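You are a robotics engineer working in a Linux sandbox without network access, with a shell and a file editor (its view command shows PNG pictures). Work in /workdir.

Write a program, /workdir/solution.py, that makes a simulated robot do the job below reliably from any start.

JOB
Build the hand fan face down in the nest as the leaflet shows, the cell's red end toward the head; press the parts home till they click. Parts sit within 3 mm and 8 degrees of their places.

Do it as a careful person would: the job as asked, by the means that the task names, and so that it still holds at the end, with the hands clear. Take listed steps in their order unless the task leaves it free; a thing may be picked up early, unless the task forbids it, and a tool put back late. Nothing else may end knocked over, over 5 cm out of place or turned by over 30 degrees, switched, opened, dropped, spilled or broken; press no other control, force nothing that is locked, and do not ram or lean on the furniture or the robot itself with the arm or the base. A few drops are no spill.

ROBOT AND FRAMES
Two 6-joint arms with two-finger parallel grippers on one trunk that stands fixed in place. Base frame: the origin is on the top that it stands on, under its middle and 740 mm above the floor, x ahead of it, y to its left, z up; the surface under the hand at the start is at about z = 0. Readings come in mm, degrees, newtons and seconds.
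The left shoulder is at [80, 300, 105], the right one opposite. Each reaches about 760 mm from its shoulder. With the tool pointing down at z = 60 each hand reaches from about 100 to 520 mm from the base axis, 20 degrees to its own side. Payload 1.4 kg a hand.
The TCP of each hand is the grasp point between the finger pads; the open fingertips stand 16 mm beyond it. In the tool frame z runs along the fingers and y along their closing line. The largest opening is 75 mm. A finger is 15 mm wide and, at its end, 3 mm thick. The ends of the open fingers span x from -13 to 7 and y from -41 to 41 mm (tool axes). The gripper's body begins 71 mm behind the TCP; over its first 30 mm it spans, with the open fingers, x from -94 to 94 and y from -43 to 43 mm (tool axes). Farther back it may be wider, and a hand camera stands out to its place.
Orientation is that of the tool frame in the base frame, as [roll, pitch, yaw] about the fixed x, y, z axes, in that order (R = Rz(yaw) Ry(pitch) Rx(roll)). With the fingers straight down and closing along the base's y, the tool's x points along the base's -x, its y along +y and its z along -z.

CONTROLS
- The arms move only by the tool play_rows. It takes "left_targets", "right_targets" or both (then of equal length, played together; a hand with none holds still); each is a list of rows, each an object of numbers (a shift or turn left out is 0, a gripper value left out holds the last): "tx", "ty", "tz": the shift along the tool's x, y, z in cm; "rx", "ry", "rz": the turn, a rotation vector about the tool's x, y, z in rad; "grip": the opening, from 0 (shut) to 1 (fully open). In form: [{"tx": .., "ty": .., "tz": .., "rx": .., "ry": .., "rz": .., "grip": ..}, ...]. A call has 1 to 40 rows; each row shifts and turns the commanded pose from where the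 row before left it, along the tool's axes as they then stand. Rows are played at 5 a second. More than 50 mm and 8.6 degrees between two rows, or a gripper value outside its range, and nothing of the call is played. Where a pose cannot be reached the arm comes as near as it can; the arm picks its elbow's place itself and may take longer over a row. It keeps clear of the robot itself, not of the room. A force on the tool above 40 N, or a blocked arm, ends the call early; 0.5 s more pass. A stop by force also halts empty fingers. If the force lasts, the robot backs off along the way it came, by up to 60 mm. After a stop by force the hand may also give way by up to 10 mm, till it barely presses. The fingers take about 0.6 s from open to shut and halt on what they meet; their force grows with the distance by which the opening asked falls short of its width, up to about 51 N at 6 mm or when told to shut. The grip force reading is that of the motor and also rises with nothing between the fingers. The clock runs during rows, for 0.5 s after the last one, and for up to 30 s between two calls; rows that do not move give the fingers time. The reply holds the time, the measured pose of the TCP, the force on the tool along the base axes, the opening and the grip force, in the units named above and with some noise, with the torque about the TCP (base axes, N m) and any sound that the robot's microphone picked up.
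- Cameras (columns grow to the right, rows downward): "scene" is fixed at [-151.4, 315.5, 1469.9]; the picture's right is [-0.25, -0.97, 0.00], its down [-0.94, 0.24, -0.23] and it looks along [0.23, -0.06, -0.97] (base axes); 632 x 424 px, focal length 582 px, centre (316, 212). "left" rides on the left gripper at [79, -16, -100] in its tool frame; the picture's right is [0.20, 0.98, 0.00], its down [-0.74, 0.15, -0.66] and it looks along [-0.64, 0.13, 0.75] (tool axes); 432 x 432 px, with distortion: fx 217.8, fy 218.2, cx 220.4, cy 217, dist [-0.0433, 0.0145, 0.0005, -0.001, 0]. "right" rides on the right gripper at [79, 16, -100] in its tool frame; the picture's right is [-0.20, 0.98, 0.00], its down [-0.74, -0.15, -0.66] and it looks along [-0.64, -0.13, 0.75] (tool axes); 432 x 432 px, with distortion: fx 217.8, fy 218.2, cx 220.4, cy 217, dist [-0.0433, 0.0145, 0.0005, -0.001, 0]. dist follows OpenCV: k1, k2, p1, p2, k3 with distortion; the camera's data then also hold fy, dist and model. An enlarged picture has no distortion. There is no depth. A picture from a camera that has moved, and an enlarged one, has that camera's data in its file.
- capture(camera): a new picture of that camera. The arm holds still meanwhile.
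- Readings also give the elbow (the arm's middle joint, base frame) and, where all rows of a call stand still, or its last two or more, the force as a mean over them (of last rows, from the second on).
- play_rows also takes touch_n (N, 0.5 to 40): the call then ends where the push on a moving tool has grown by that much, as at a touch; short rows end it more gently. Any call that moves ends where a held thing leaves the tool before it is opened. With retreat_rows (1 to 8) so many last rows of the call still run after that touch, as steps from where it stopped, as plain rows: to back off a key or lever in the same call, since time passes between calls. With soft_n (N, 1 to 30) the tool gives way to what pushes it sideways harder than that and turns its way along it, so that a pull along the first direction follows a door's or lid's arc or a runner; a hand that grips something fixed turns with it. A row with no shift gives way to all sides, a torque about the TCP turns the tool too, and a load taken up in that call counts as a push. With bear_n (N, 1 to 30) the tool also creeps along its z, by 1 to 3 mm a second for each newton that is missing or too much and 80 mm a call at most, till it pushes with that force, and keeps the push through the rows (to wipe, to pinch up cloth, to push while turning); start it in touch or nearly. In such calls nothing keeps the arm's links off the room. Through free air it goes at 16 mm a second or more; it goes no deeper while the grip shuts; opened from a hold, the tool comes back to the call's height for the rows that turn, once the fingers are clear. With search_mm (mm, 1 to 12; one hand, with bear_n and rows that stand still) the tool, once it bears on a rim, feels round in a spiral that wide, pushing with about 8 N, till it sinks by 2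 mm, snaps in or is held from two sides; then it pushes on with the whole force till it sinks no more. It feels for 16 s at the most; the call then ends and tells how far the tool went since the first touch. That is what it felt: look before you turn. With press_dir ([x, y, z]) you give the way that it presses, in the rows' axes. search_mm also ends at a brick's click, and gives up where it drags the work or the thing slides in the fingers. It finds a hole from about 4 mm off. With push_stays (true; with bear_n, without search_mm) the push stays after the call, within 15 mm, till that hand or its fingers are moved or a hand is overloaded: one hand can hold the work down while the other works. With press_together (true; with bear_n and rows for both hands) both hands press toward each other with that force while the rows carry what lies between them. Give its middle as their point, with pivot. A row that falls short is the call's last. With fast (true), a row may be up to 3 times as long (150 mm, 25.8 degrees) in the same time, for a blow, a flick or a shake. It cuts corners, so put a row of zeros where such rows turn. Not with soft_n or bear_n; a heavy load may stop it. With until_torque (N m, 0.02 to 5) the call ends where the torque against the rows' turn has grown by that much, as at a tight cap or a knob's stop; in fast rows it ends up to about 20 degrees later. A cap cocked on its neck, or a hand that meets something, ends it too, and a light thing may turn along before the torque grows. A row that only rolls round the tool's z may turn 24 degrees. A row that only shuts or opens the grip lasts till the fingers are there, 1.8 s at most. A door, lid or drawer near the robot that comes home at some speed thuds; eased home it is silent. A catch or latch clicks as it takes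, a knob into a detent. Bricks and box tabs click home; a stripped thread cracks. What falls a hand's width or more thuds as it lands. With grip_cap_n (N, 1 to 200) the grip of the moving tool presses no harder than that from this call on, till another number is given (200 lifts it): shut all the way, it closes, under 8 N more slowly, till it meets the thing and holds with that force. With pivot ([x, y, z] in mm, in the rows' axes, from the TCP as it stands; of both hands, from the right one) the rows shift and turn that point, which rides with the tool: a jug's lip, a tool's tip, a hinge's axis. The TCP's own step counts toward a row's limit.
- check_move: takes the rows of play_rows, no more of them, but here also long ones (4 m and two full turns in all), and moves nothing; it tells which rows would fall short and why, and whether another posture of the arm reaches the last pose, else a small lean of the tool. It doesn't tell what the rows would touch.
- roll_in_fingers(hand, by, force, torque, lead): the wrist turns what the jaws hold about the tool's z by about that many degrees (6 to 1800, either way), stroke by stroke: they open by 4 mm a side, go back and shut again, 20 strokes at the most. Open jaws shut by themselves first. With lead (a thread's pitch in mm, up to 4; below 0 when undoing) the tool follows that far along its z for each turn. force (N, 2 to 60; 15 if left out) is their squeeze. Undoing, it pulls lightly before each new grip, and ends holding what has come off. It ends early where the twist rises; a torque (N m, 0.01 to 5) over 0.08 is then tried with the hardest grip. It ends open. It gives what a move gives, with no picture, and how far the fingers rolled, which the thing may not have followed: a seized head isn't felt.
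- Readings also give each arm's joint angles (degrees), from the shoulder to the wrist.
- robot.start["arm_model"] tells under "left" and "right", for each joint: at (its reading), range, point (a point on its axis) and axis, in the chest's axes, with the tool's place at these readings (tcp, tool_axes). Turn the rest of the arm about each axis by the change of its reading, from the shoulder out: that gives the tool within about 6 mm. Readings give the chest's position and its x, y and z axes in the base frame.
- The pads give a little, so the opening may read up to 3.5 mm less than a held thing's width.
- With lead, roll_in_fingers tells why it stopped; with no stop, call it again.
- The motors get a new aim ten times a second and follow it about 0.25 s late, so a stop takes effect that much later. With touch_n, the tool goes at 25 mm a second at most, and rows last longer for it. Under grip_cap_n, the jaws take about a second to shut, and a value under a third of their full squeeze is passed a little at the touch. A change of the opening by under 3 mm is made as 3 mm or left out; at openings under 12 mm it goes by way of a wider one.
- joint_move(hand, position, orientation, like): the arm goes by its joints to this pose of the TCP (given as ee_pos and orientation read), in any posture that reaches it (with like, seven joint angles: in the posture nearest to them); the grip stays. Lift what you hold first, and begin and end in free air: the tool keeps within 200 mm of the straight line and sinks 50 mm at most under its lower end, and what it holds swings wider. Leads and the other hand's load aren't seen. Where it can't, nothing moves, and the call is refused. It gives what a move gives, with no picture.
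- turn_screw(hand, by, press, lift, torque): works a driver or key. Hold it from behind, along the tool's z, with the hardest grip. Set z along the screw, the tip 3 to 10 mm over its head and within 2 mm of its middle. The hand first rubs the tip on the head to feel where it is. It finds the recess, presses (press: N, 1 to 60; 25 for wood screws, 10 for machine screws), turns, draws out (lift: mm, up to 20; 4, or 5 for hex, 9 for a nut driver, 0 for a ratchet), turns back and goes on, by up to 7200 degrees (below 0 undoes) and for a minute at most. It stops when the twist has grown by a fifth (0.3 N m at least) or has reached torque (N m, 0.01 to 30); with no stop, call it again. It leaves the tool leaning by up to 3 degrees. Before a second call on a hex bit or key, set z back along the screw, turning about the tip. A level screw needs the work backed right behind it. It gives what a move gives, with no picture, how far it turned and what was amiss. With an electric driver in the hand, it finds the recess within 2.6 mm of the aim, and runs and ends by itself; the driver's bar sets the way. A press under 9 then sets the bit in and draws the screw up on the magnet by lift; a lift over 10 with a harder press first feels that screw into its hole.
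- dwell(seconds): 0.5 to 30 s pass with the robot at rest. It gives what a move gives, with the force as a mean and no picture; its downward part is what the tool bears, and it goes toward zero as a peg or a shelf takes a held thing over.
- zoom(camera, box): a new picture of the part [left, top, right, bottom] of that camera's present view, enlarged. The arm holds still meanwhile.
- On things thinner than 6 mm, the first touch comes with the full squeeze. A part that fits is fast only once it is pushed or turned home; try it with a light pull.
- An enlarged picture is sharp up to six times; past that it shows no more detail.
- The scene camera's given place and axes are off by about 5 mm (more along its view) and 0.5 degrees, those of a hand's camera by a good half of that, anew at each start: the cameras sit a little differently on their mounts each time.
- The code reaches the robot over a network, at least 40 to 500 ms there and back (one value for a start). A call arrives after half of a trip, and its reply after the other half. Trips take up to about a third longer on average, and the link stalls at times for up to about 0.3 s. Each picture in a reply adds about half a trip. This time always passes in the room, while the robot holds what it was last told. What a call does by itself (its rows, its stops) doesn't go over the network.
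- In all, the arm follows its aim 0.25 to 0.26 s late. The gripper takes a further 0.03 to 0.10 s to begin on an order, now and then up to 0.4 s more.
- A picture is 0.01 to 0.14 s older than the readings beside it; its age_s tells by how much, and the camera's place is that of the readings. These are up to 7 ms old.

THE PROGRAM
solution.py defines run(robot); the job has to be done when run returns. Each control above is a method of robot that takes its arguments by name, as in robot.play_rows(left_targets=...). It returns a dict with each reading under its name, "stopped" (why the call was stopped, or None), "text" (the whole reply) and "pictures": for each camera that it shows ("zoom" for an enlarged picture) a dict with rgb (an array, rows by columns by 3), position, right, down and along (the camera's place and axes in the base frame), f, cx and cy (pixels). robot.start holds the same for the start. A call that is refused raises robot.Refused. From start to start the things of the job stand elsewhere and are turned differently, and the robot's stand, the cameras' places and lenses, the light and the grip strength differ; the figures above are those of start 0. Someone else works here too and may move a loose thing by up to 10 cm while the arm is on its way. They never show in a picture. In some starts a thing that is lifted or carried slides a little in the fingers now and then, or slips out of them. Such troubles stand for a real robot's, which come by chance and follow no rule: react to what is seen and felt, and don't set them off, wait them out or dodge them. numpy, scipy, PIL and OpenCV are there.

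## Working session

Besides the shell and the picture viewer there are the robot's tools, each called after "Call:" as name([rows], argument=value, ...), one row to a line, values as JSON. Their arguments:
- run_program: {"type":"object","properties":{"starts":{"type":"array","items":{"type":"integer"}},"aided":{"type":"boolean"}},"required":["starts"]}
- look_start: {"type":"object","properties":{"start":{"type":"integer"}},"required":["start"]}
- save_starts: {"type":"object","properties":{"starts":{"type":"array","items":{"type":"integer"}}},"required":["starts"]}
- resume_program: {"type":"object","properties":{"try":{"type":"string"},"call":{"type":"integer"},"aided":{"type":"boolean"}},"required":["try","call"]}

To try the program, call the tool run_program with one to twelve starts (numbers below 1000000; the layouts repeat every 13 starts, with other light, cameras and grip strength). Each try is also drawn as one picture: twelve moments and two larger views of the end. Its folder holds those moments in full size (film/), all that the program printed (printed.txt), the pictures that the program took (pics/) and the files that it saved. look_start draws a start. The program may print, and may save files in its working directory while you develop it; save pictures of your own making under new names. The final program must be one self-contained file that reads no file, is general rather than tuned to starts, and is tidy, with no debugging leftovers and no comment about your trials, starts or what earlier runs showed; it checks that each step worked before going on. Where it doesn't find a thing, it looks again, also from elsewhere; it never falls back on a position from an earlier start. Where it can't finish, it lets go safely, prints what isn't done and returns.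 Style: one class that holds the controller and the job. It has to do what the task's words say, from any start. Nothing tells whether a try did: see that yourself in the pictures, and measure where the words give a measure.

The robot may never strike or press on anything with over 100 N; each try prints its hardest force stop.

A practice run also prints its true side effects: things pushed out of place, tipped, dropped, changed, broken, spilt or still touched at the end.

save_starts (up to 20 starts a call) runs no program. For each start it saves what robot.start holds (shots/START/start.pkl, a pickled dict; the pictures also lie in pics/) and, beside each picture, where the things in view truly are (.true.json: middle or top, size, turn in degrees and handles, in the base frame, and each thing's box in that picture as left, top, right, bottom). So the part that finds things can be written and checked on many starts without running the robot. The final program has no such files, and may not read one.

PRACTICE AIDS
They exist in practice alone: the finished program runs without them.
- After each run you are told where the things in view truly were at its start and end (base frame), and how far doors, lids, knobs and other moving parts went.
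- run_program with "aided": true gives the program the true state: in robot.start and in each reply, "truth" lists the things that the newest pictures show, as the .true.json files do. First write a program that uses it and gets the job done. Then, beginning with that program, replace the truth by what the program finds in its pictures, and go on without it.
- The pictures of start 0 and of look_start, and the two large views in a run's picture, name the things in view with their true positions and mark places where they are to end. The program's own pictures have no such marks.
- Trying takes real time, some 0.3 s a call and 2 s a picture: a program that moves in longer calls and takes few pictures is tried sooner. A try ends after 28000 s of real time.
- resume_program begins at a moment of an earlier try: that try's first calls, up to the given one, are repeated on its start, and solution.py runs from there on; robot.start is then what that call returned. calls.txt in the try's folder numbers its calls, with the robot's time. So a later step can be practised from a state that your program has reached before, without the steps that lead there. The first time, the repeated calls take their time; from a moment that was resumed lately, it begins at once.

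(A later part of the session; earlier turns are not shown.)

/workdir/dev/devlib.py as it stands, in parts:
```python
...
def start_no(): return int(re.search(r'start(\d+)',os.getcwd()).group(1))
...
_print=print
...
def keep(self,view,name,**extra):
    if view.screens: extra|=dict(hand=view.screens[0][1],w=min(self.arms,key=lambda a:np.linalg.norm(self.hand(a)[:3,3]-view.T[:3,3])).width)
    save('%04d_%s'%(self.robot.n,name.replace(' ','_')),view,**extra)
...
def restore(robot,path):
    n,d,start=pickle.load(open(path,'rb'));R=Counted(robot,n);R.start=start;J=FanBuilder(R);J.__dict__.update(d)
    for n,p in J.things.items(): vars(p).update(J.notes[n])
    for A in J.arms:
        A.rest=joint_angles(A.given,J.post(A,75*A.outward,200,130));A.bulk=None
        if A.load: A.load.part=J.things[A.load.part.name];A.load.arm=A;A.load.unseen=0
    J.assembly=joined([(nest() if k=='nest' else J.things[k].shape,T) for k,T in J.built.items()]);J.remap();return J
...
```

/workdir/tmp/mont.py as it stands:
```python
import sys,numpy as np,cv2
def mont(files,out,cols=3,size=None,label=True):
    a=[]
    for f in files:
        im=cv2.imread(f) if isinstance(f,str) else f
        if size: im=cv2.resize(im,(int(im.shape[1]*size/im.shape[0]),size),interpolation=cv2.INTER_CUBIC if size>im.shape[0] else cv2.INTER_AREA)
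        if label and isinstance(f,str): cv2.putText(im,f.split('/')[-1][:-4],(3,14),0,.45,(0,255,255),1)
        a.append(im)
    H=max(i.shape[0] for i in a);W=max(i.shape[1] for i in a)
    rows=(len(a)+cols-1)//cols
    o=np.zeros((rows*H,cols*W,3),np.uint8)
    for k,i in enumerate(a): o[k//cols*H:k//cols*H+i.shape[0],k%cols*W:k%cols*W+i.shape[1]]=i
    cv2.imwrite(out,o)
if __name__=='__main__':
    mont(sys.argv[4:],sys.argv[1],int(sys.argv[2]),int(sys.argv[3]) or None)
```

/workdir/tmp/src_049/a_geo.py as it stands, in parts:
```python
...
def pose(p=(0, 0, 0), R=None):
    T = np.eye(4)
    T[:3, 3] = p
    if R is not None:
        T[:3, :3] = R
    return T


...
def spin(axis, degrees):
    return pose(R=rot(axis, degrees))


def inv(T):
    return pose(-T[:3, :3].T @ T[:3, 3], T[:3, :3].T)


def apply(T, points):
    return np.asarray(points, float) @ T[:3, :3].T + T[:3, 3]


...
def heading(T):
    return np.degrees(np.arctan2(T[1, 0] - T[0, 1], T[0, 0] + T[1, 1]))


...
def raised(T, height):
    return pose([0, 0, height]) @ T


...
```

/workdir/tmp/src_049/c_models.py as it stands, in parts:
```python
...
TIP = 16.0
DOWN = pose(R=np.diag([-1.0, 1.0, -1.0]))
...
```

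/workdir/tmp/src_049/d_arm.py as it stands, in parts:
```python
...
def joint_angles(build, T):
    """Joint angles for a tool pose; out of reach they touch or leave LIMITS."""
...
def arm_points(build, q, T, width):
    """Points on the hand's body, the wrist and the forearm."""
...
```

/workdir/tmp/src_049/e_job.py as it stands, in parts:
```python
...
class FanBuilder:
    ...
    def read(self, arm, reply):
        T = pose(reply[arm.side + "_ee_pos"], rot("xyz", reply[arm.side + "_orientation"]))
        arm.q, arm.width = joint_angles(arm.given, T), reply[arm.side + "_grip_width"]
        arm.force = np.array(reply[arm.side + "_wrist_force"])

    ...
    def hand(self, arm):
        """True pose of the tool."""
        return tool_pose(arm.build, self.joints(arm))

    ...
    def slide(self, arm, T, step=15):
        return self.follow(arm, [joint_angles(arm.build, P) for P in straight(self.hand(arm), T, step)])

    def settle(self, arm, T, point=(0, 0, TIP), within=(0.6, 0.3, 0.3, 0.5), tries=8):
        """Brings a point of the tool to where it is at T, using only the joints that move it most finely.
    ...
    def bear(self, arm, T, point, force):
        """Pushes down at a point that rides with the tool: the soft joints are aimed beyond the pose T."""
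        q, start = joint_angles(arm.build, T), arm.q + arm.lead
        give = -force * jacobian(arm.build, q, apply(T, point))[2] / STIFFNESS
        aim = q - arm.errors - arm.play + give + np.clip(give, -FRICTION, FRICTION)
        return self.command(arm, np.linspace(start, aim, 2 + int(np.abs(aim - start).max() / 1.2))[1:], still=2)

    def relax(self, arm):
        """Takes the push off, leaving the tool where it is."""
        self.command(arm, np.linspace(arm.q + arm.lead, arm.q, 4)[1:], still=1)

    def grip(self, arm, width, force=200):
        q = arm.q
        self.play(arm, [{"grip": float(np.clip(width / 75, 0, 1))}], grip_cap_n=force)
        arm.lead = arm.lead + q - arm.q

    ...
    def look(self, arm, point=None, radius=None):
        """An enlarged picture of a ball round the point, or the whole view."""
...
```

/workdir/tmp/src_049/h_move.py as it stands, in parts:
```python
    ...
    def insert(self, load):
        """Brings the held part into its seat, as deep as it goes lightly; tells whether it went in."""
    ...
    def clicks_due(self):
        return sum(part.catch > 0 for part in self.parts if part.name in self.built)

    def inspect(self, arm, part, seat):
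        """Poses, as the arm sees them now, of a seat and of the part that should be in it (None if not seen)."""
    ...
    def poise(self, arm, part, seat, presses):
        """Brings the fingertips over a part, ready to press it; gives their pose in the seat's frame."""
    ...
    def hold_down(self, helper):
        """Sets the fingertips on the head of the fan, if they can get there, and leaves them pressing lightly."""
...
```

```bash
cd /workdir; python3 dev/sm.py runs/049_* | sed -E 's/\[[^]]*\]//g' | sed -E 's/(<<[^>]*>> )\1+/\1+ /g' | sed -E 's/\{#[0-9]+  (left|right) hand out of reach, approached as far as the arm can: /{/g' | cut -c1-1250
```

```text
## runs/049_start37  t 1928 cpu 169
ready@51: | surveyed@105: | housing@135: Dl L1 | tile@223: Dl L5 ASKEW ASKEW | sink@269: Dl L2* P14 | motor@368: Rl(0.39) Rl Dl L5 L2* P14 | rotor@411: Dl L2* P14 | frame@456: Dl L1* P24 | board@503: Dl L1* P14 | cell@551: Dl L6* P9 | clamp@611: Rr Dl L0* P14 | Dl(0.24) SLID L3 P24 <<the wire loop is not in its seat>> Dl <<the wire loop is not in its seat>> Dl <<the wire loop is not in its seat>> Dl <<the wire loop is not in its seat>> Dl <<the wire loop is not in its seat>> Dl <<the wire loop is not in its seat>> Dl <<the wire loop is not in its seat>> Dl <<the wire loop is not in its seat>> !!Stopped: the wire loop is not in its seat. !!Not built in: wire loop, back shell, grille, trim ring.
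## runs/049_start38  t 2678 cpu 208
ready@51: | surveyed@106: | housing@136: Dl L1 | tile@163: Dl SLID L4 | sink@198: Dl L1* P19 | motor@281: Rl(0.25) Rl Dl L2* P14 | rotor@323: Dl L1* P14 | frame@365: Dl L1* P24 | board@425: Dl L2 L1* P19 | cell@474: Dl L6* P9 | clamp@537: Rl Dl L-1* P19 | Dl SLID L3 P24 P29 P29 L2 P24 P29 P29 L2 P24 P29 P29 L3 P24 P29 P29 Dl SLID L1 <<the wire loop is not in its seat>> <<no grasp reaches the wire loop>> + !!Stopped: no grasp reaches the wire loop. !!Not built in: wire loop, back shell, grille, trim ring.
## runs/049_start39  t 2829 cpu 189
ready@51: | surveyed@112: | housing@145: Dl L1 | tile@178: Dl L5 | sink@215: Dl L1* P19 | motor@273: Rl Dl L2* P14 | rotor@322: Dl L2* P14 | frame@373: Dl L1* P24 | board@413: Dl L1* P14 | cell@462: Dl L5* P9 | clamp@528: Rl Dl L-1* P14 | loop@804: Dl(0.26) SLID L3 P24 P29 P29 L2 P24 P29 P29 L2* P24 | shell@873: Rl Dl L3* P24 | grille@906: Dl L1 | ring@951: Dl {row 2 (row 2: the arm would meet the robot's body; short by 13.0 mm and 7.0 degrees)} {row 1 (row 1: the arm would meet the robot's body; short by 6.0 mm and 0.0 degrees)} <<the left arm was stopped on its way>> L2* P24 | !!The fan is built.
## runs/049_start40  t 1802 cpu 132
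ready@51: | surveyed@110: | housing@136: Dr L1 | tile@168: Dr L5 | sink@205: Dr L1* P19 | motor@275: Rr nosight <<the motor is no longer where it was>> Rl Dr L2* P14 | rotor@348: Rl Dr L2* P19 | frame@418: Rl Dr L0* P19 | board@468: Dr L1* P14 | cell@531: Rr Dr L6* P9 | clamp@591: Rr Dr L0 P24* | Dr SLID SLID L2 P24 P29 ASKEW <<the fingers missed the wire loop>> !!Stopped: DEV LIMIT
## runs/049_start41  t 3397 cpu 189
ready@51: | surveyed@106: | housing@163: Rl Dl L1 | tile@200: Dl L6 | sink@239: Dl L1* P14 | motor@322: Rl Rl Dl L1* P14 | rotor@365: Dl L1* P14 | frame@435: Rl Dl L0* P19 | board@486: Dl L2* P14 | cell@550: Rl Dl L5* P9 | clamp@604: Dl L1 P24 P29* | Dl SLID L3 <<the wire loop is not in its seat>> Dl L3 P24 P29 P29 L2 P24 P29 P29 L3 P24 P29 P29 L3 P24 P29 P29 L3 L1 P24 P29 P29 L4 L4 L2 P24 P29 P29 L2 P24 P29 P29 !!Stopped: the wire loop is not in its seat. !!Not built in: wire loop, back shell, grille, trim ring.
## runs/049_start42  t 2063 cpu 149
ready@51: | surveyed@116: | housing@146: Dr L0 | tile@178: Dr L4 | sink@220: Dr L0* P19 | motor@304: Rr Rr Dr L1* P14 | rotor@340: Dr L3* P14 | frame@388: Dr L0* P24 | board@426: Dr L1* P14 | cell@468: Dr L5* P9 | clamp@510: Dr L1* P14 | Dr L2 P24 P29 P29 L3 P24 P29 P29 <<the fingers missed the wire loop>> !!Stopped: DEV LIMIT
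## runs/049_start43  t 1871 cpu 119
ready@51: | surveyed@106: | housing@154: Rl Dl L2 | tile@178: Dl L5 | sink@218: Dl L1* P14 | motor@301: Rl Rl Dl L1* P14 | rotor@340: Dl L2* P14 | frame@393: Dl L-0* P19 | board@432: Dl L2* P14 | cell@500: Rr Dl L5* P9 | clamp@557: Rr Dl L1* P14 | loop@607: Dl L3* P24 | shell@663: Dl L1* P24 | grille@694: Dl L-0 | ring@754: Dl L2 P24* P24 | !!The fan is built.
## runs/049_start44  t 1889 cpu 121
ready@51: | surveyed@108: | housing@140: Dl L1 | tile@165: Dl L5 | sink@202: Dl L1* P19 | motor@286: Rl Rr Dl L1* P14 | rotor@323: Dl L2* P14 | frame@388: Rl SLID Dl L1* P19 | board@427: Dl L1* P14 | cell@467: Dl L5* P9 | clamp@523: Rl Dl L2* P14 | loop@590: Dl L3 P24* P24 | shell@663: Rl Dl L1* P19 | grille@697: Dl L0 | ring@737: Dl L1* P24 | !!The fan is built.
## runs/049_start45  t 2249 cpu 143
ready@51: | surveyed@105: | housing@141: Dl L1 | tile@172: Dl L6 | sink@210: Dl L2* P14 | motor@270: Rl(0.33) Dl L1* P14 | rotor@314: Dl L2* P14 | frame@350: Dl L2* P19 | board@387: Dl L1* P14 | cell@490: Dl SLID L12 L7 L6 L6 {row 3 (row 3: joint 4 at its end (1 is at the shoulder); short by 8.0 mm and 0.0 degre} ASKEW* P9 | clamp@530: Dl L1 ASKEW* P14 | loop@682: Dl L2 P24 P29 P29 L3* P19 | shell@754: Rr Dl L2* P19 | grille@788: Dl L0 | ring@835: Dl L2* P19 | !!The fan is built.
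## runs/049_start46  t 2035 cpu 129
ready@51: | surveyed@111: | housing@166: Dl L7 L1 | tile@196: Dl L5 | sink@237: Dl L1* P19 | motor@313: Rl Rl Dl L1* P14 | rotor@361: Dl L2* P19 | frame@429: Rl Dl L1* P24 | board@476: Dl L1* P14 | cell@525: Dl L5* P9 | clamp@579: Rr Dl L-0* P14 | loop@623: Dl L2* P24 | shell@795: Rl Dl L3 P24 P29 P29 L1 P24 P29* P24 | grille@833: Dl L0 | ring@877: Dl L1* P19 | !!The fan is built.
## runs/049_start47  t 1848 cpu 122
ready@51: | surveyed@106: | housing@152: Dl(0.23) L5 L1 | tile@185: Dl L6 | sink@248: Rl Dl L1* P14 | motor@303: Rl Dl L1* P14 | rotor@348: Dl L2* P14 | frame@391: Dl L0* P24 | board@436: Dl L2* P14 | cell@503: Rl Dl L5* P9 | clamp@562: Rl Dl L1* P14 | loop@610: Dl L3* P24 | shell@656: Dl L2* P24 | grille@712: Dl <<the fingers missed the grille>> Dl L-0 | ring@809: Rr Dl L2 P24 P29* P24 | !!The fan is built.
## runs/049_start48  t 2324 cpu 229
ready@51: | surveyed@108: | housing@157: Dl nosight <<the front housing is no longer where it was>> Dl L1 | tile@191: Dl L5 | sink@236: Dl L1* P14 | motor@296: Rl Dl L2* P14 | rotor@346: Dl L1* P14 | frame@393: Dl L0* P24 | board@433: Dl L2* P14 | cell@500: Rr Dl L6* P9 | clamp@532: Dl L1* P14 | Dl L3 L3 <<the wire loop is not in its seat>> Dl P24 P29 <<the wire loop is not in its seat>> Dl P24 <<the wire loop is not in its seat>> Dl P24 P29 <<the wire loop is not in its seat>> Dl P24 <<the wire loop is not in its seat>> Dl P24 P29 P29 L4 <<the wire loop is not in its seat>> Dl <<the wire loop is not in its seat>> !!Stopped: the wire loop is not in its seat. !!Not built in: wire loop, back shell, grille, trim ring.
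```

```bash
cd /workdir && for r in 38 39 41 42 43 44 45 48; do echo "== $r"; awk '/over wire loop/{p=1} /built wire loop/{p=0} p' runs/049_start$r/log.txt | grep -E "placed|push|snap|pop|steady|lowered" | head -11 | sed -E 's/ +/ /g' | cut -c1-120; done
```

```text
== 38
 lowered [0.1 0.05 3.01] [-0.8 1.6 5.1]
 placed [ 0.04 0.01 0.27 -0.13 -1.64 0.46] 0.51 54.74 0.48 51.07 
 steady [ 0.03 -0.37 -0.06] [1. 0.2 7.3] [ 44.41 54.45 52.54 45.86 -49.71 15.84]
 push 24 [ 1.64 0.86 -1.41] [ 0.8 -1. 23.8]
 placed [-0. 0. 0.4 -0.07 -1.11 0.19] 0.5 55.46 0.48 50.11 
 steady [-0.28 0.85 -0.22] [-0.3 -0.5 7.6] [ 44.36 54.26 53.46 44.43 -50.51 16.17]
 push 29 [-3.1 2.84 -4.62] [ 0.2 -0.7 27.1]
 placed [ 0.08 0.03 0.5 0.09 -1.06 0.41] 0.52 59.22 0.5 50.96 
 steady [ 0.94 1.62 -0.02] [ 2.6 1.2 10.6] [ 44.61 54.68 52.67 44.74 -50.49 16.23]
 push 29 [-1.67 1.88 -4.37] [-0.2 -0.5 28.5]
 placed [-0.06 -0.01 0.29 -0.01 -0.4 -0.01] 0.52 57.56 0.28 6.86 
== 39
 lowered [ 0.39 -2.69 3.46] [-1.5 0.3 7.1]
 placed [-0.72 -0.06 2.23 0.71 0.01 -0.42] 0.31 13.13 0.35 21.33 
 steady [-1.27 -0.28 -0.72] [0.4 0. 8.3] [ 51.06 52.2 65.9 22.35 -52.11 43.35]
 push 24 [-0.98 1.4 -2.82] [ 0.6 0.1 23.4]
 placed [-0.4 -0. 1.97 0.32 0.41 -0.84] 0.32 14.74 0.33 17.79 
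 steady [-0.98 1.29 -0.11] [0.5 0.5 7.5] [ 51.42 52.07 66.35 21.04 -52.07 43.59]
 push 29 [-2.05 2.17 -3.83] [-0.4 -0.7 26.4]
 placed [-0.49 -0.03 2.04 0.5 0. -0.92] 0.34 18.5 0.36 24.56 
 steady [ 0.11 0.3 -0.24] [-0.5 0.1 7.6] [ 51.3 52.17 65.91 21.96 -51.86 43.51]
 push 29 [-1.61 2.06 -3.96] [-1.3 -1.3 27.1]
 placed [-0.73 -0.14 1.15 0.73 -0.12 -0.77] 0.37 25.47 0.32 16.32 
== 41
 lowered [0.21 0.22 3.18] [-1.2 1.4 6.7]
 placed [ 0.41 0.01 -1.22 -0.25 0.13 -0.67] 0.03 -43.91 0.2 -8.13 
 lowered [ 0. -0.67 2.93] [-1.9 1.8 4.3]
 placed [ 0.35 0.1 0.38 -0.57 -1.28 0.61] 0.39 30.47 0.35 21.23 
 steady [ 0.47 -0.21 -0.42] [-2.1 -2.3 7.5] [ 46.4 47.2 62.92 38.3 -39.74 16.55]
 push 24 [ 1.01 0.01 -2.52] [-0.2 -1.4 23.9]
 placed [ 0.42 0.11 0.47 -0.14 -1.4 0.64] 0.43 36.41 0.38 26.83 
 steady [-0.16 -0.22 -0.42] [1. 0.1 7.6] [ 45.75 33.09 102.55 -11.76 -33.76 51.64]
 push 29 [-1.06 1.43 -4.3 ] [ 0.5 -1.8 26.1]
 placed [ 0.4 0.11 0.45 -0.43 -1.1 1.04] 0.41 33.84 0.36 22.96 
 steady [-0.34 0.8 -0.61] [0. 1. 7.2] [ 46.14 47.06 63.49 37.45 -40.23 16.83]
== 42
 lowered [ 0.64 -0.56 2.07] [-0.9 -0.7 0.1]
 placed [ 0.36 0.02 2.64 3.89 -0.85 1.31] 0.33 18.25 0.38 30.48 
 steady [ 0.87 -1.35 1.49] [ 3.7 -0.2 10.1] [-49.36 47.42 65.74 39.15 49.83 -13.49]
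 push 24 [-0.37 -1.57 -2.97] [ 0.7 1.3 22.7]
 placed [ 0.29 0.05 2.74 3.12 -1.75 1.29] 0.3 11.77 0.35 23.53 
 steady [-0.69 -2. 1.16] [ 2.4 -0.3 10.1] [-49.24 47.46 65.74 39.17 49.92 -13.65]
 push 29 [-2.17 -3.77 -5.12] [-0.2 1. 25.5]
 placed [ 0.43 -0.03 1.66 3.43 -1.48 1.19] 0.36 23.77 0.37 27.23 
 steady [-0.79 -1.6 0.97] [ 1.5 -1.3 8.8] [-49.21 47.53 65.64 39.41 49.96 -13.63]
 push 29 [-1.7 -2.74 -4.12] [-0.1 0.9 28.3]
 placed [ 0.34 0.02 2.16 3.73 -1.83 0.97] 0.34 19.5 0.38 29.48 
== 43
 lowered [-0.2 0.15 2.87] [-1.3 0.3 3.8]
 placed [0.1 0.12 2.39 2.39 0.08 0.71] 0.37 25.2 0.39 30.12 
 steady [0.76 0.21 0.05] [ 0.9 -0.6 8.4] [ 38.89 47.54 58.41 66.91 -46.33 -17.73]
 #602 heard: snap
 push 24 [ 0.53 0.82 -5.12] [ 1.2 0. 22.5]
== 44
 lowered [-0.5 0.41 2.68] [-0.8 0. 3.2]
 placed [-0.42 0.02 2.48 1.91 -0.06 -1.85] 0.33 17.8 0.36 24.63 
 steady [-0.67 0.8 -0.91] [0. 0.4 6.5] [ 45.65 54.99 52.16 44.3 -48.37 13.44]
 push 24 [ 1.58 0.97 -3.08] [ 0.9 -0.9 21.7]
 placed [-0.51 0. 2.61 2.78 0.9 -0.68] 0.37 27.59 0.35 22.86 
 steady [ 0.37 0.31 -0.09] [1.8 1.3 8.4] [ 45.68 55. 51.56 45.05 -47.6 13.11]
 #585 heard: snap
 push 24 [ 0.91 0.92 -3.87] [ 0.3 0.3 22.6]
== 45
 lowered [-0.21 -0.35 2.29] [-0.8 0.3 3.6]
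 placed [-0.31 0.06 2.84 2.85 0.78 -0.81] 0.32 15.48 0.35 22.46 
 steady [ 0.14 1.48 -0.54] [2.3 2.5 9.3] [ 45. 53.3 55.34 41.18 -49.85 14.8 ]
 push 24 [ 0.99 0.91 -3.73] [-0.2 -1.2 21.2]
 placed [-0.43 0.02 2.22 0.53 -0.04 -0.82] 0.37 26.42 0.38 30.18 
 steady [-0.12 1.14 -0. ] [3.2 1.8 9.2] [ 45.42 53.96 53.48 43.41 -49.25 14.4 ]
 push 29 [-0.46 2.01 -4.61] [ 0.9 -0.1 26.7]
 placed [-0.32 0.04 2.3 2.62 -1.73 -0.77] 0.36 25.39 0.37 27.3 
 steady [-0.77 1.87 -0.34] [1. 2.5 8.2] [ 45.23 54.04 53.41 43.37 -49.38 14.29]
 push 29 [-0.44 1.9 -5.12] [-0.4 -1.7 28. ]
 placed [-0.5 0. 1.99 0.68 -0.66 -0.77] 0.36 23.92 0.29 10.11 
== 48
 lowered [-0.06 -0.36 3.49] [-1.1 0.5 6.3]
 lowered [ 0.03 -0.41 3.08] [-0.4 1. 6.9]
 placed [-1.1 -0.13 2.56 -0.95 -0.84 -1.88] 0.26 1.89 0.34 19.55 
 placed [-0.91 -0.08 2.88 -0.57 -1.57 -1.82] 0.27 5.68 0.35 19.5 
 steady [ 0.19 0.87 -0.33] [2.3 1.7 8.4] [ 45.25 53.46 54.5 42.82 -49.87 14. ]
 push 24 [ 1.09 1.15 -3.89] [ 0.9 -1.2 23.9]
 placed [-0.92 -0.09 2.58 -0.46 -1.11 -1.84] 0.28 7.85 0.35 22.41 
 steady [ 0.62 1.18 -0.65] [-0.6 0.5 7.6] [ 45.21 53.42 54.75 42.32 -50.11 13.68]
 push 29 [-0.77 1.7 -5.53] [ 0.3 -1.7 26.2]
 placed [-0.95 -0.1 2.34 -0.35 -1.14 -1.17] 0.26 3.88 0.38 27.15 
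 placed [-0.9 -0.11 2.29 -0.75 -1.14 -1.31] 0.28 7.23 0.36 22.98 
```

```bash
cd /workdir && cat > tmp/crop.py <<'EOF'
import sys,cv2,numpy as np,glob
fs=sys.argv[3:];cols=int(sys.argv[2]);T=[]
for f in fs:
    im=cv2.imread(f);h,w=im.shape[:2];c=im[int(h*.22):int(h*.78),int(w*.22):int(w*.78)];c=cv2.resize(c,(500,500),interpolation=cv2.INTER_CUBIC)
    cv2.putText(c,f.split('/')[1][-2:]+' '+f.split('/')[-1][:12],(4,16),0,.55,(0,255,255),1);T.append(c)
while len(T)%cols:T.append(T[0]*0)
cv2.imwrite(sys.argv[1],np.vstack([np.hstack(T[i:i+cols]) for i in range(0,len(T),cols)]))
EOF
p(){ ls runs/049_start$1/my/*placed_wire_loop.png | sed -n ${2}p; }; python3 tmp/crop.py tmp/m.png 3 $(p 38 1) $(p 38 3) $(p 41 3) $(p 43 1) $(p 42 2) $(p 48 3)
```

```text
(no output)
```

View /workdir/tmp/m.png

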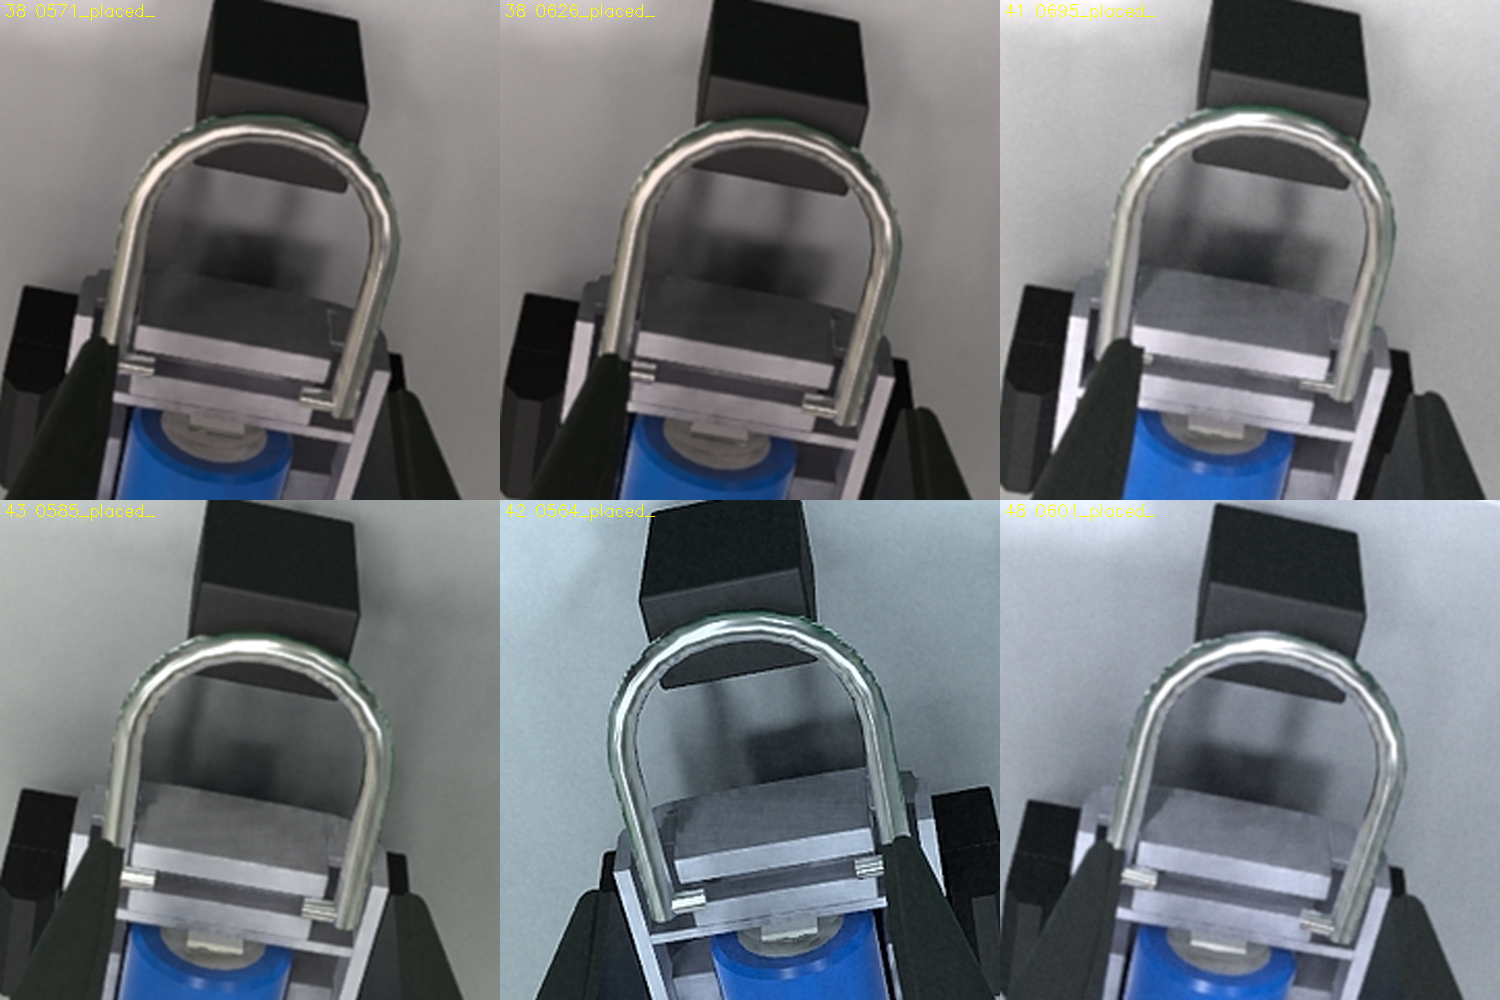

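```bash
cd /workdir && cat > tmp/lx.py <<'EOF'
import glob
def experiment(robot,run,trials):
    n=start_no();J=restore(robot,sorted(glob.glob('/workdir/runs/%s_start%d/cp_*over_wire_loop.pk'%(run,n)))[0])
    arm,H=J.arms;way=arm.load;part=way.part
    J.insert(way);press=J.poise(arm,part,way.seat,part.presses[0]);seat,T=J.inspect(arm,part,way.seat)
    head=heading(inv(DOWN)@press)
    arm.bulk=cKDTree(np.vstack([arm_points(arm.build,joint_angles(arm.build,X),X,arm.width) for X in (J.hand(arm),seat@press)]))
    J.hold_down(H)
    for y,x,w,lean,forces in trials:
        if abs(arm.width-w)>1: J.grip(arm,w)
        R=pose(R=press[:3,:3]);lean*=np.sign(press[1,0])
        goal=seat@pose([x,y+141.2,4.7])@R@spin('y',lean)@pose([6.4*np.sign(lean),0,-TIP])
        pt=(-6.4*np.sign(lean),0,TIP)
        J.slide(arm,raised(goal,5),5);J.settle(arm,raised(goal,5),pt,within=(1,.4,.4,2));J.slide(arm,goal,3)
        out=[]
        for f in forces:
            ok=J.bear(arm,goal,pt,f);c=J.clicks>J.clicks_due()
            out.append('%d(%.0f):%s'%(f,arm.force[2],(apply(inv(seat)@J.hand(arm),pt)-[0,141.2,-31.5]).round(1)))
            if c or not ok: break
        v=J.look(arm,apply(seat,[0,6,2]),26);J.keep(v,'push')
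        _print(y,x,'w%.1f'%arm.width,lean,' '.join(out).replace('  ',' '),'CLICK' if c else '')
        J.relax(arm);J.slide(arm,raised(J.hand(arm),8),8)
        if c: break
    J.slide(arm,raised(J.hand(arm),20),8);J.relax(H);J.slide(H,raised(J.hand(H),20),8)
EOF
cat tmp/lx.py > tmp/body.py; cat >> tmp/body.py <<'EOF'
def run(robot):
    F=range(8,33,4)
    experiment(robot,'039',[(-153,0,8,0,F),(-146,0,23,0,F),(-143,0,23,0,F),(-140,0,23,0,F),(-137,0,23,0,F)])
EOF
./mk tmp/body.py
```

```text
built
```

Call:
resume_program(try="039_start26", call=562)

```text
start 26: the program ran to its end; ended at 866 s after 112 calls; force stops 0; side effects: none; picture: runs/050_start26/film.png
truly, at the start (base frame, mm): front housing middle [170.0, 53.0, 13.0], turned 150.0 degrees; ceramic cooler tile middle [232.0, 416.0, 16.0], turned -123.0 degrees; round grille middle [347.0, -78.0, 6.0], turned -148.0 degrees; copper heat sink middle [240.0, 85.0, 5.0], turned -90.0 degrees; small motor middle [113.0, 460.0, 8.0], turned 155.0 degrees; small rotor middle [300.0, 564.0, 8.0], turned 158.0 degrees; bare frame middle [156.0, 598.0, 9.0], turned 15.0 degrees; driver board middle [204.0, 374.0, 19.0], turned -123.0 degrees; banded cell middle [186.0, -61.0, 9.0], turned -150.0 degrees; cell clamp middle [383.0, 266.0, 6.0], turned -99.0 degrees; open back shell middle [348.0, 109.0, 17.0], turned 19.0 degrees; trim ring middle [9.0, 130.0, 5.0], turned -63.0 degrees; hand fan leaflet middle [548.0, 235.0, 133.0], turned -87.0 degrees; carton of trim rings middle [549.0, -295.0, 55.0], turned -88.0 degrees; parts pallet middle [204.0, 374.0, 8.0], turned -123.0 degrees; carton of rotors middle [543.0, -105.0, 85.0], turned -89.0 degrees
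truly, at the end (base frame, mm): front housing middle [282.0, 225.0, 23.0], turned -90.0 degrees; round grille middle [347.0, -78.0, 6.0], turned -148.0 degrees; copper heat sink middle [282.0, 225.0, 24.0], turned -2.0 degrees; small motor middle [282.0, 225.0, 34.0], turned 64.0 degrees; small rotor middle [282.0, 225.0, 46.0], turned 73.0 degrees; bare frame middle [231.0, 225.0, 32.0], turned -90.0 degrees; driver board middle [241.0, 225.0, 37.0], turned -90.0 degrees; banded cell middle [196.0, 225.0, 34.0], turned -91.0 degrees; cell clamp middle [197.0, 225.0, 39.0], turned 91.0 degrees; wire loop middle [143.0, 226.0, 35.0], turned -91.0 degrees; open back shell middle [348.0, 109.0, 17.0], turned 19.0 degrees; trim ring middle [9.0, 130.0, 5.0], turned -63.0 degrees; parts pallet middle [204.0, 374.0, 8.0], turned -123.0 degrees; hand fan leaflet middle [548.0, 235.0, 133.0], turned -87.0 degrees; carton of rotors middle [543.0, -105.0, 85.0], turned -89.0 degrees; carton of back shells middle [549.0, 555.0, 70.0], turned -91.0 degrees
-153 0 w8.8 -0.0 8(9):[ -0.8 -152.5  34.6] 12(13):[ -1.6 -152.5  34.2] 16(18):[ -1.7 -153.1  33.7] 20(22):[ -1.9 -153.  33.6] 24(25):[ -1.8 -153.2  33.4] 28(26):[ -3.1 -154.3  31.9] 32(30):[ -3. -154.6  31.7] 
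-146 0 w22.9 -0.0 8(9):[ -0.2 -145.6  35.6] 12(14):[ -0.3 -145.6  35.4] 16(16):[ -0.3 -145.9  35.1] 20(22):[ -0.5 -145.9  34.5] 24(23):[ -0.6 -146.1  34.2] 28(25):[ -1.4 -147.5  33. ] 32(28):[ -2.2 -147.4  32.5] 
-143 0 w22.9 -0.0 8(13):[ -1.1 -142.7  35.1] 12(15):[ -0.8 -142.9  35. ] 16(19):[ -1.2 -143.2  34.4] 20(20):[ -1.7 -142.9  34.3] 24(24):[ -2.2 -143.2  33.9] 28(27):[ -2.8 -144.5  32.7] 32(31):[ -3. -144.5  32.6] 
-140 0 w22.9 -0.0 8(11):[ -1.1 -140.5  36.1] 12(15):[ -1.4 -140.4  35.9] 16(18):[ -1.9 -140.6  35.3] 20(22):[ -2. -140.8  35.1] 24(25):[ -2.6 -141.4  34.3] 28(27):[ -3.5 -142.3  33.1] 32(30):[ -3.6 -142.3  32.9] 
-137 0 w22.9 -0.0 8(12):[ -0.9 -137.3  36. ] 12(14):[ -1.3 -137.3  35.7] 16(17):[ -1.1 -137.4  35.6] 20(22):[ -1.5 -137.4  35. ] 24(23):[ -2.2 -137.7  34.2] 28(26):[ -2.9 -139.  32.9] 32(30):[ -3. -139.  32.8]
```

```bash
cd /workdir && python3 tmp/mont.py tmp/m.png 3 520 runs/050_start26/my/*push.png runs/050_start26/my/*placed*.png
```

```text
(no output)
```

View /workdir/tmp/m.png

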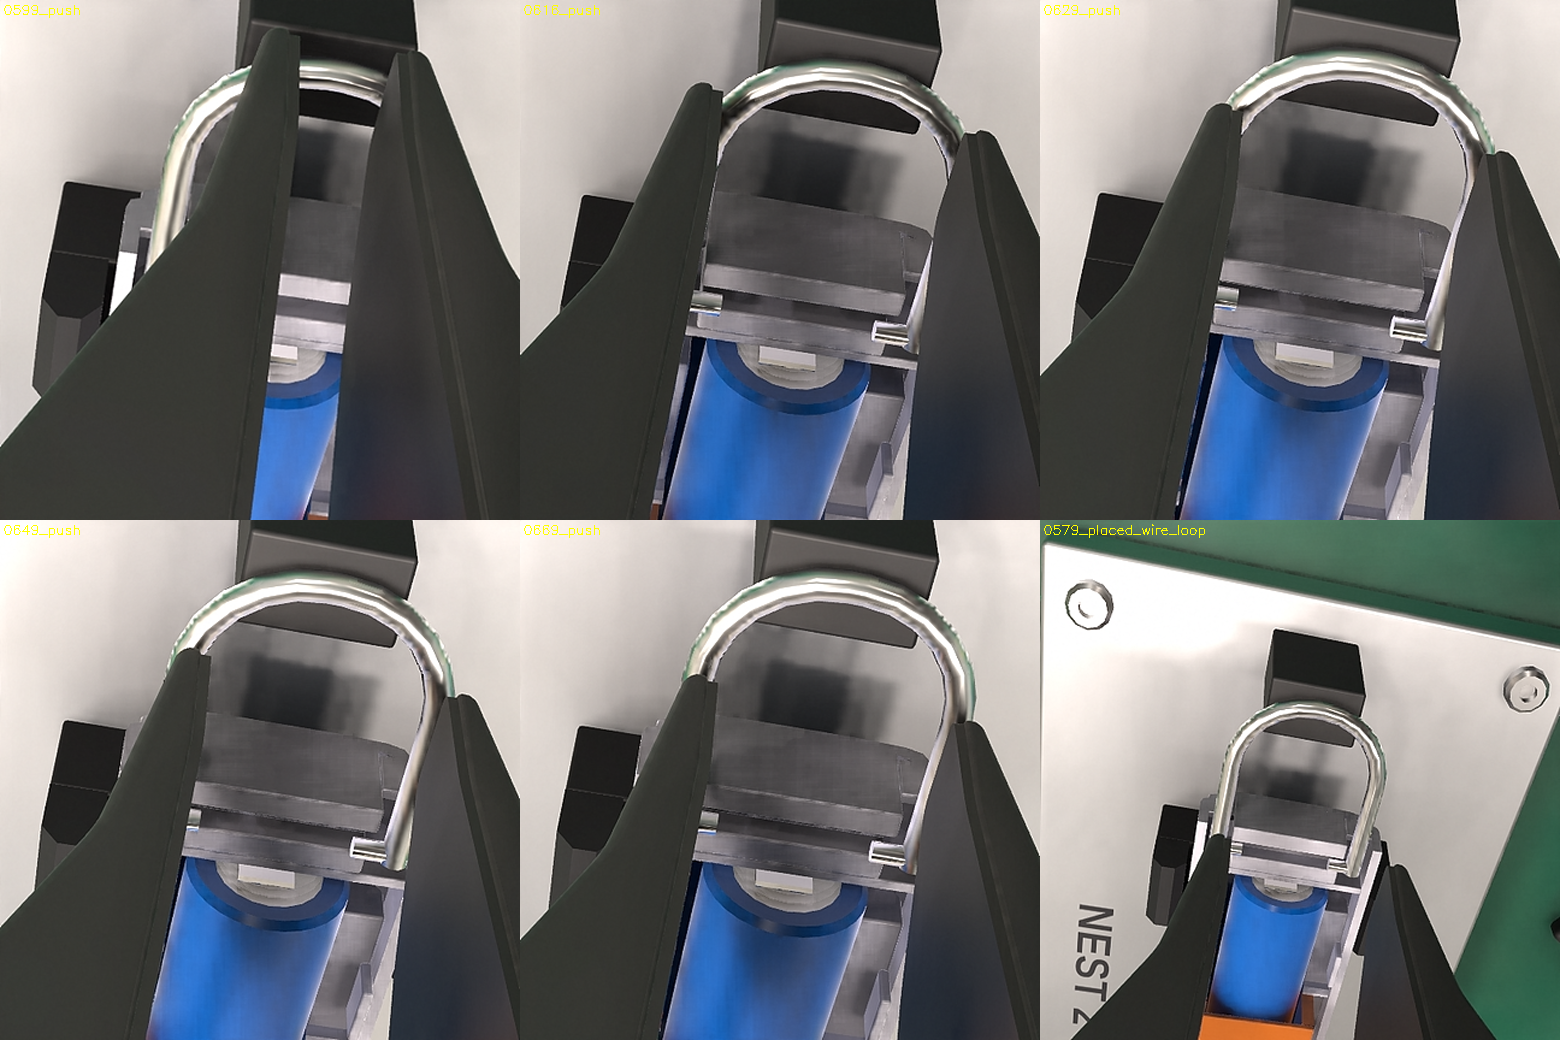

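```bash
cd /workdir && python3 - <<'EOF'
s=open('tmp/lx.py').read()
s=s.replace("    J.hold_down(H)\n","    J.hold_down(H)\n    def shots(tag):\n        for A in (arm,H): J.keep(J.look(A,apply(seat,[0,12,2]),20),tag+A.side)\n    shots('before')\n")
s=s.replace("v=J.look(arm,apply(seat,[0,6,2]),26);J.keep(v,'push')","shots('push')")
s=s.replace("J.slide(arm,raised(J.hand(arm),20),8);J.relax(H)","J.slide(arm,raised(J.hand(arm),18),8);shots('after');J.relax(H)")
open('tmp/lx.py','w').write(s)
EOF
cat tmp/lx.py > tmp/body.py; cat >> tmp/body.py <<'EOF'
def run(robot):
    F=range(8,27,2)
    experiment(robot,'039',[(-135,0,23,0,F),(-132,0,23,0,F),(-129,0,23,0,F)])
EOF
./mk tmp/body.py
```

```text
built
```

Call:
resume_program(try="039_start26", call=562)

```text
start 26: the program ran to its end; ended at 842 s after 99 calls; force stops 0; side effects: none; picture: runs/051_start26/film.png
truly, at the start (base frame, mm): front housing middle [170.0, 53.0, 13.0], turned 150.0 degrees; ceramic cooler tile middle [232.0, 416.0, 16.0], turned -123.0 degrees; round grille middle [347.0, -78.0, 6.0], turned -148.0 degrees; copper heat sink middle [240.0, 85.0, 5.0], turned -90.0 degrees; small motor middle [113.0, 460.0, 8.0], turned 155.0 degrees; small rotor middle [300.0, 564.0, 8.0], turned 158.0 degrees; bare frame middle [156.0, 598.0, 9.0], turned 15.0 degrees; driver board middle [204.0, 374.0, 19.0], turned -123.0 degrees; banded cell middle [186.0, -61.0, 9.0], turned -150.0 degrees; cell clamp middle [383.0, 266.0, 6.0], turned -99.0 degrees; open back shell middle [348.0, 109.0, 17.0], turned 19.0 degrees; trim ring middle [9.0, 130.0, 5.0], turned -63.0 degrees; hand fan leaflet middle [548.0, 235.0, 133.0], turned -87.0 degrees; carton of trim rings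 middle [549.0, -295.0, 55.0], turned -88.0 degrees; parts pallet middle [204.0, 374.0, 8.0], turned -123.0 degrees; carton of rotors middle [543.0, -105.0, 85.0], turned -89.0 degrees
truly, at the end (base frame, mm): front housing middle [282.0, 225.0, 23.0], turned -90.0 degrees; round grille middle [347.0, -78.0, 6.0], turned -148.0 degrees; copper heat sink middle [282.0, 225.0, 24.0], turned -1.0 degrees; small motor middle [282.0, 225.0, 34.0], turned 64.0 degrees; small rotor middle [282.0, 225.0, 46.0], turned 73.0 degrees; bare frame middle [231.0, 225.0, 32.0], turned -90.0 degrees; driver board middle [241.0, 225.0, 37.0], turned -90.0 degrees; banded cell middle [196.0, 225.0, 34.0], turned -91.0 degrees; cell clamp middle [197.0, 225.0, 39.0], turned 91.0 degrees; wire loop middle [142.0, 225.0, 34.0], turned -90.0 degrees; open back shell middle [348.0, 109.0, 17.0], turned 19.0 degrees; trim ring middle [9.0, 130.0, 5.0], turned -63.0 degrees; parts pallet middle [204.0, 374.0, 8.0], turned -123.0 degrees; hand fan leaflet middle [548.0, 235.0, 133.0], turned -87.0 degrees; carton of rotors middle [543.0, -105.0, 85.0], turned -89.0 degrees; carton of back shells middle [549.0, 555.0, 70.0], turned -91.0 degrees
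-135 0 w23.3 -0.0 8(12):[ -0.3 -134.6  35.9] 10(14):[ -0.5 -134.5  35.9] 12(15):[ -0.5 -134.9  35.3] 14(17):[ -0.6 -135.  35. ] 16(20):[ -1.1 -134.4  35.1] 18(20):[ -0.7 -134.8  34.9] 20(22):[ -1.1 -134.6  35. ] 22(25):[ -0.8 -134.8  34.7] 24(25):[ -1.4 -135.3  34. ] 26(26):[ -1.6 -136.6  33. ] 
-132 0 w23.3 -0.0 8(11):[ -0.3 -131.  36.3] 10(12):[ -0.4 -131.  36.1] 12(14):[ -0.3 -131.1  36. ] 14(15):[ -0.5 -131.  35.9] 16(18):[ -0.1 -131.5  35.8] 18(20):[ -0.5 -131.3  35.8] 20(20):[ -0.6 -131.7  34.8] 22(22):[ -0.7 -131.8  34.5] 24(24):[ -0.5 -132.1  34.4] 26(24):[ -1. -132.5  33.9] 
-129 0 w23.3 -0.0 8(9):[ -1. -129.  35.4] 10(12):[ -1.3 -128.9  35. ] 12(14):[ -1.1 -129.1  35.1] 14(16):[ -1.3 -129.  35. ] 16(18):[ -1.2 -129.5  34.1] 18(19):[ -1.3 -129.2  34.3] 20(20):[ -2.2 -129.  33.9] CLICK
```

```bash
cd /workdir && ls runs/051_start26/my; python3 tmp/mont.py tmp/m.png 4 400 runs/051_start26/my/*{beforeleft,pushleft}.png runs/051_start26/my/*{beforeright,pushright}.png; python3 tmp/mont.py tmp/m2.png 2 640 runs/051_start26/my/*{beforeleft,afterleft,beforeright,afterright}.png
```

```text
0564_hover_wire_loop.json
0564_hover_wire_loop.png
0566_hover_wire_loop.json
0566_hover_wire_loop.png
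0573_lowered_wire_loop.json
0573_lowered_wire_loop.png
0579_placed_wire_loop.json
0579_placed_wire_loop.png
0588_beforeleft.json
0588_beforeleft.png
0589_beforeright.json
0589_beforeright.png
0610_pushleft.json
0610_pushleft.png
0611_pushright.json
0611_pushright.png
0632_pushleft.json
0632_pushleft.png
0633_pushright.json
0633_pushright.png
0653_pushleft.json
0653_pushleft.png
0654_pushright.json
0654_pushright.png
0658_afterleft.json
0658_afterleft.png
0659_afterright.json
0659_afterright.png
```

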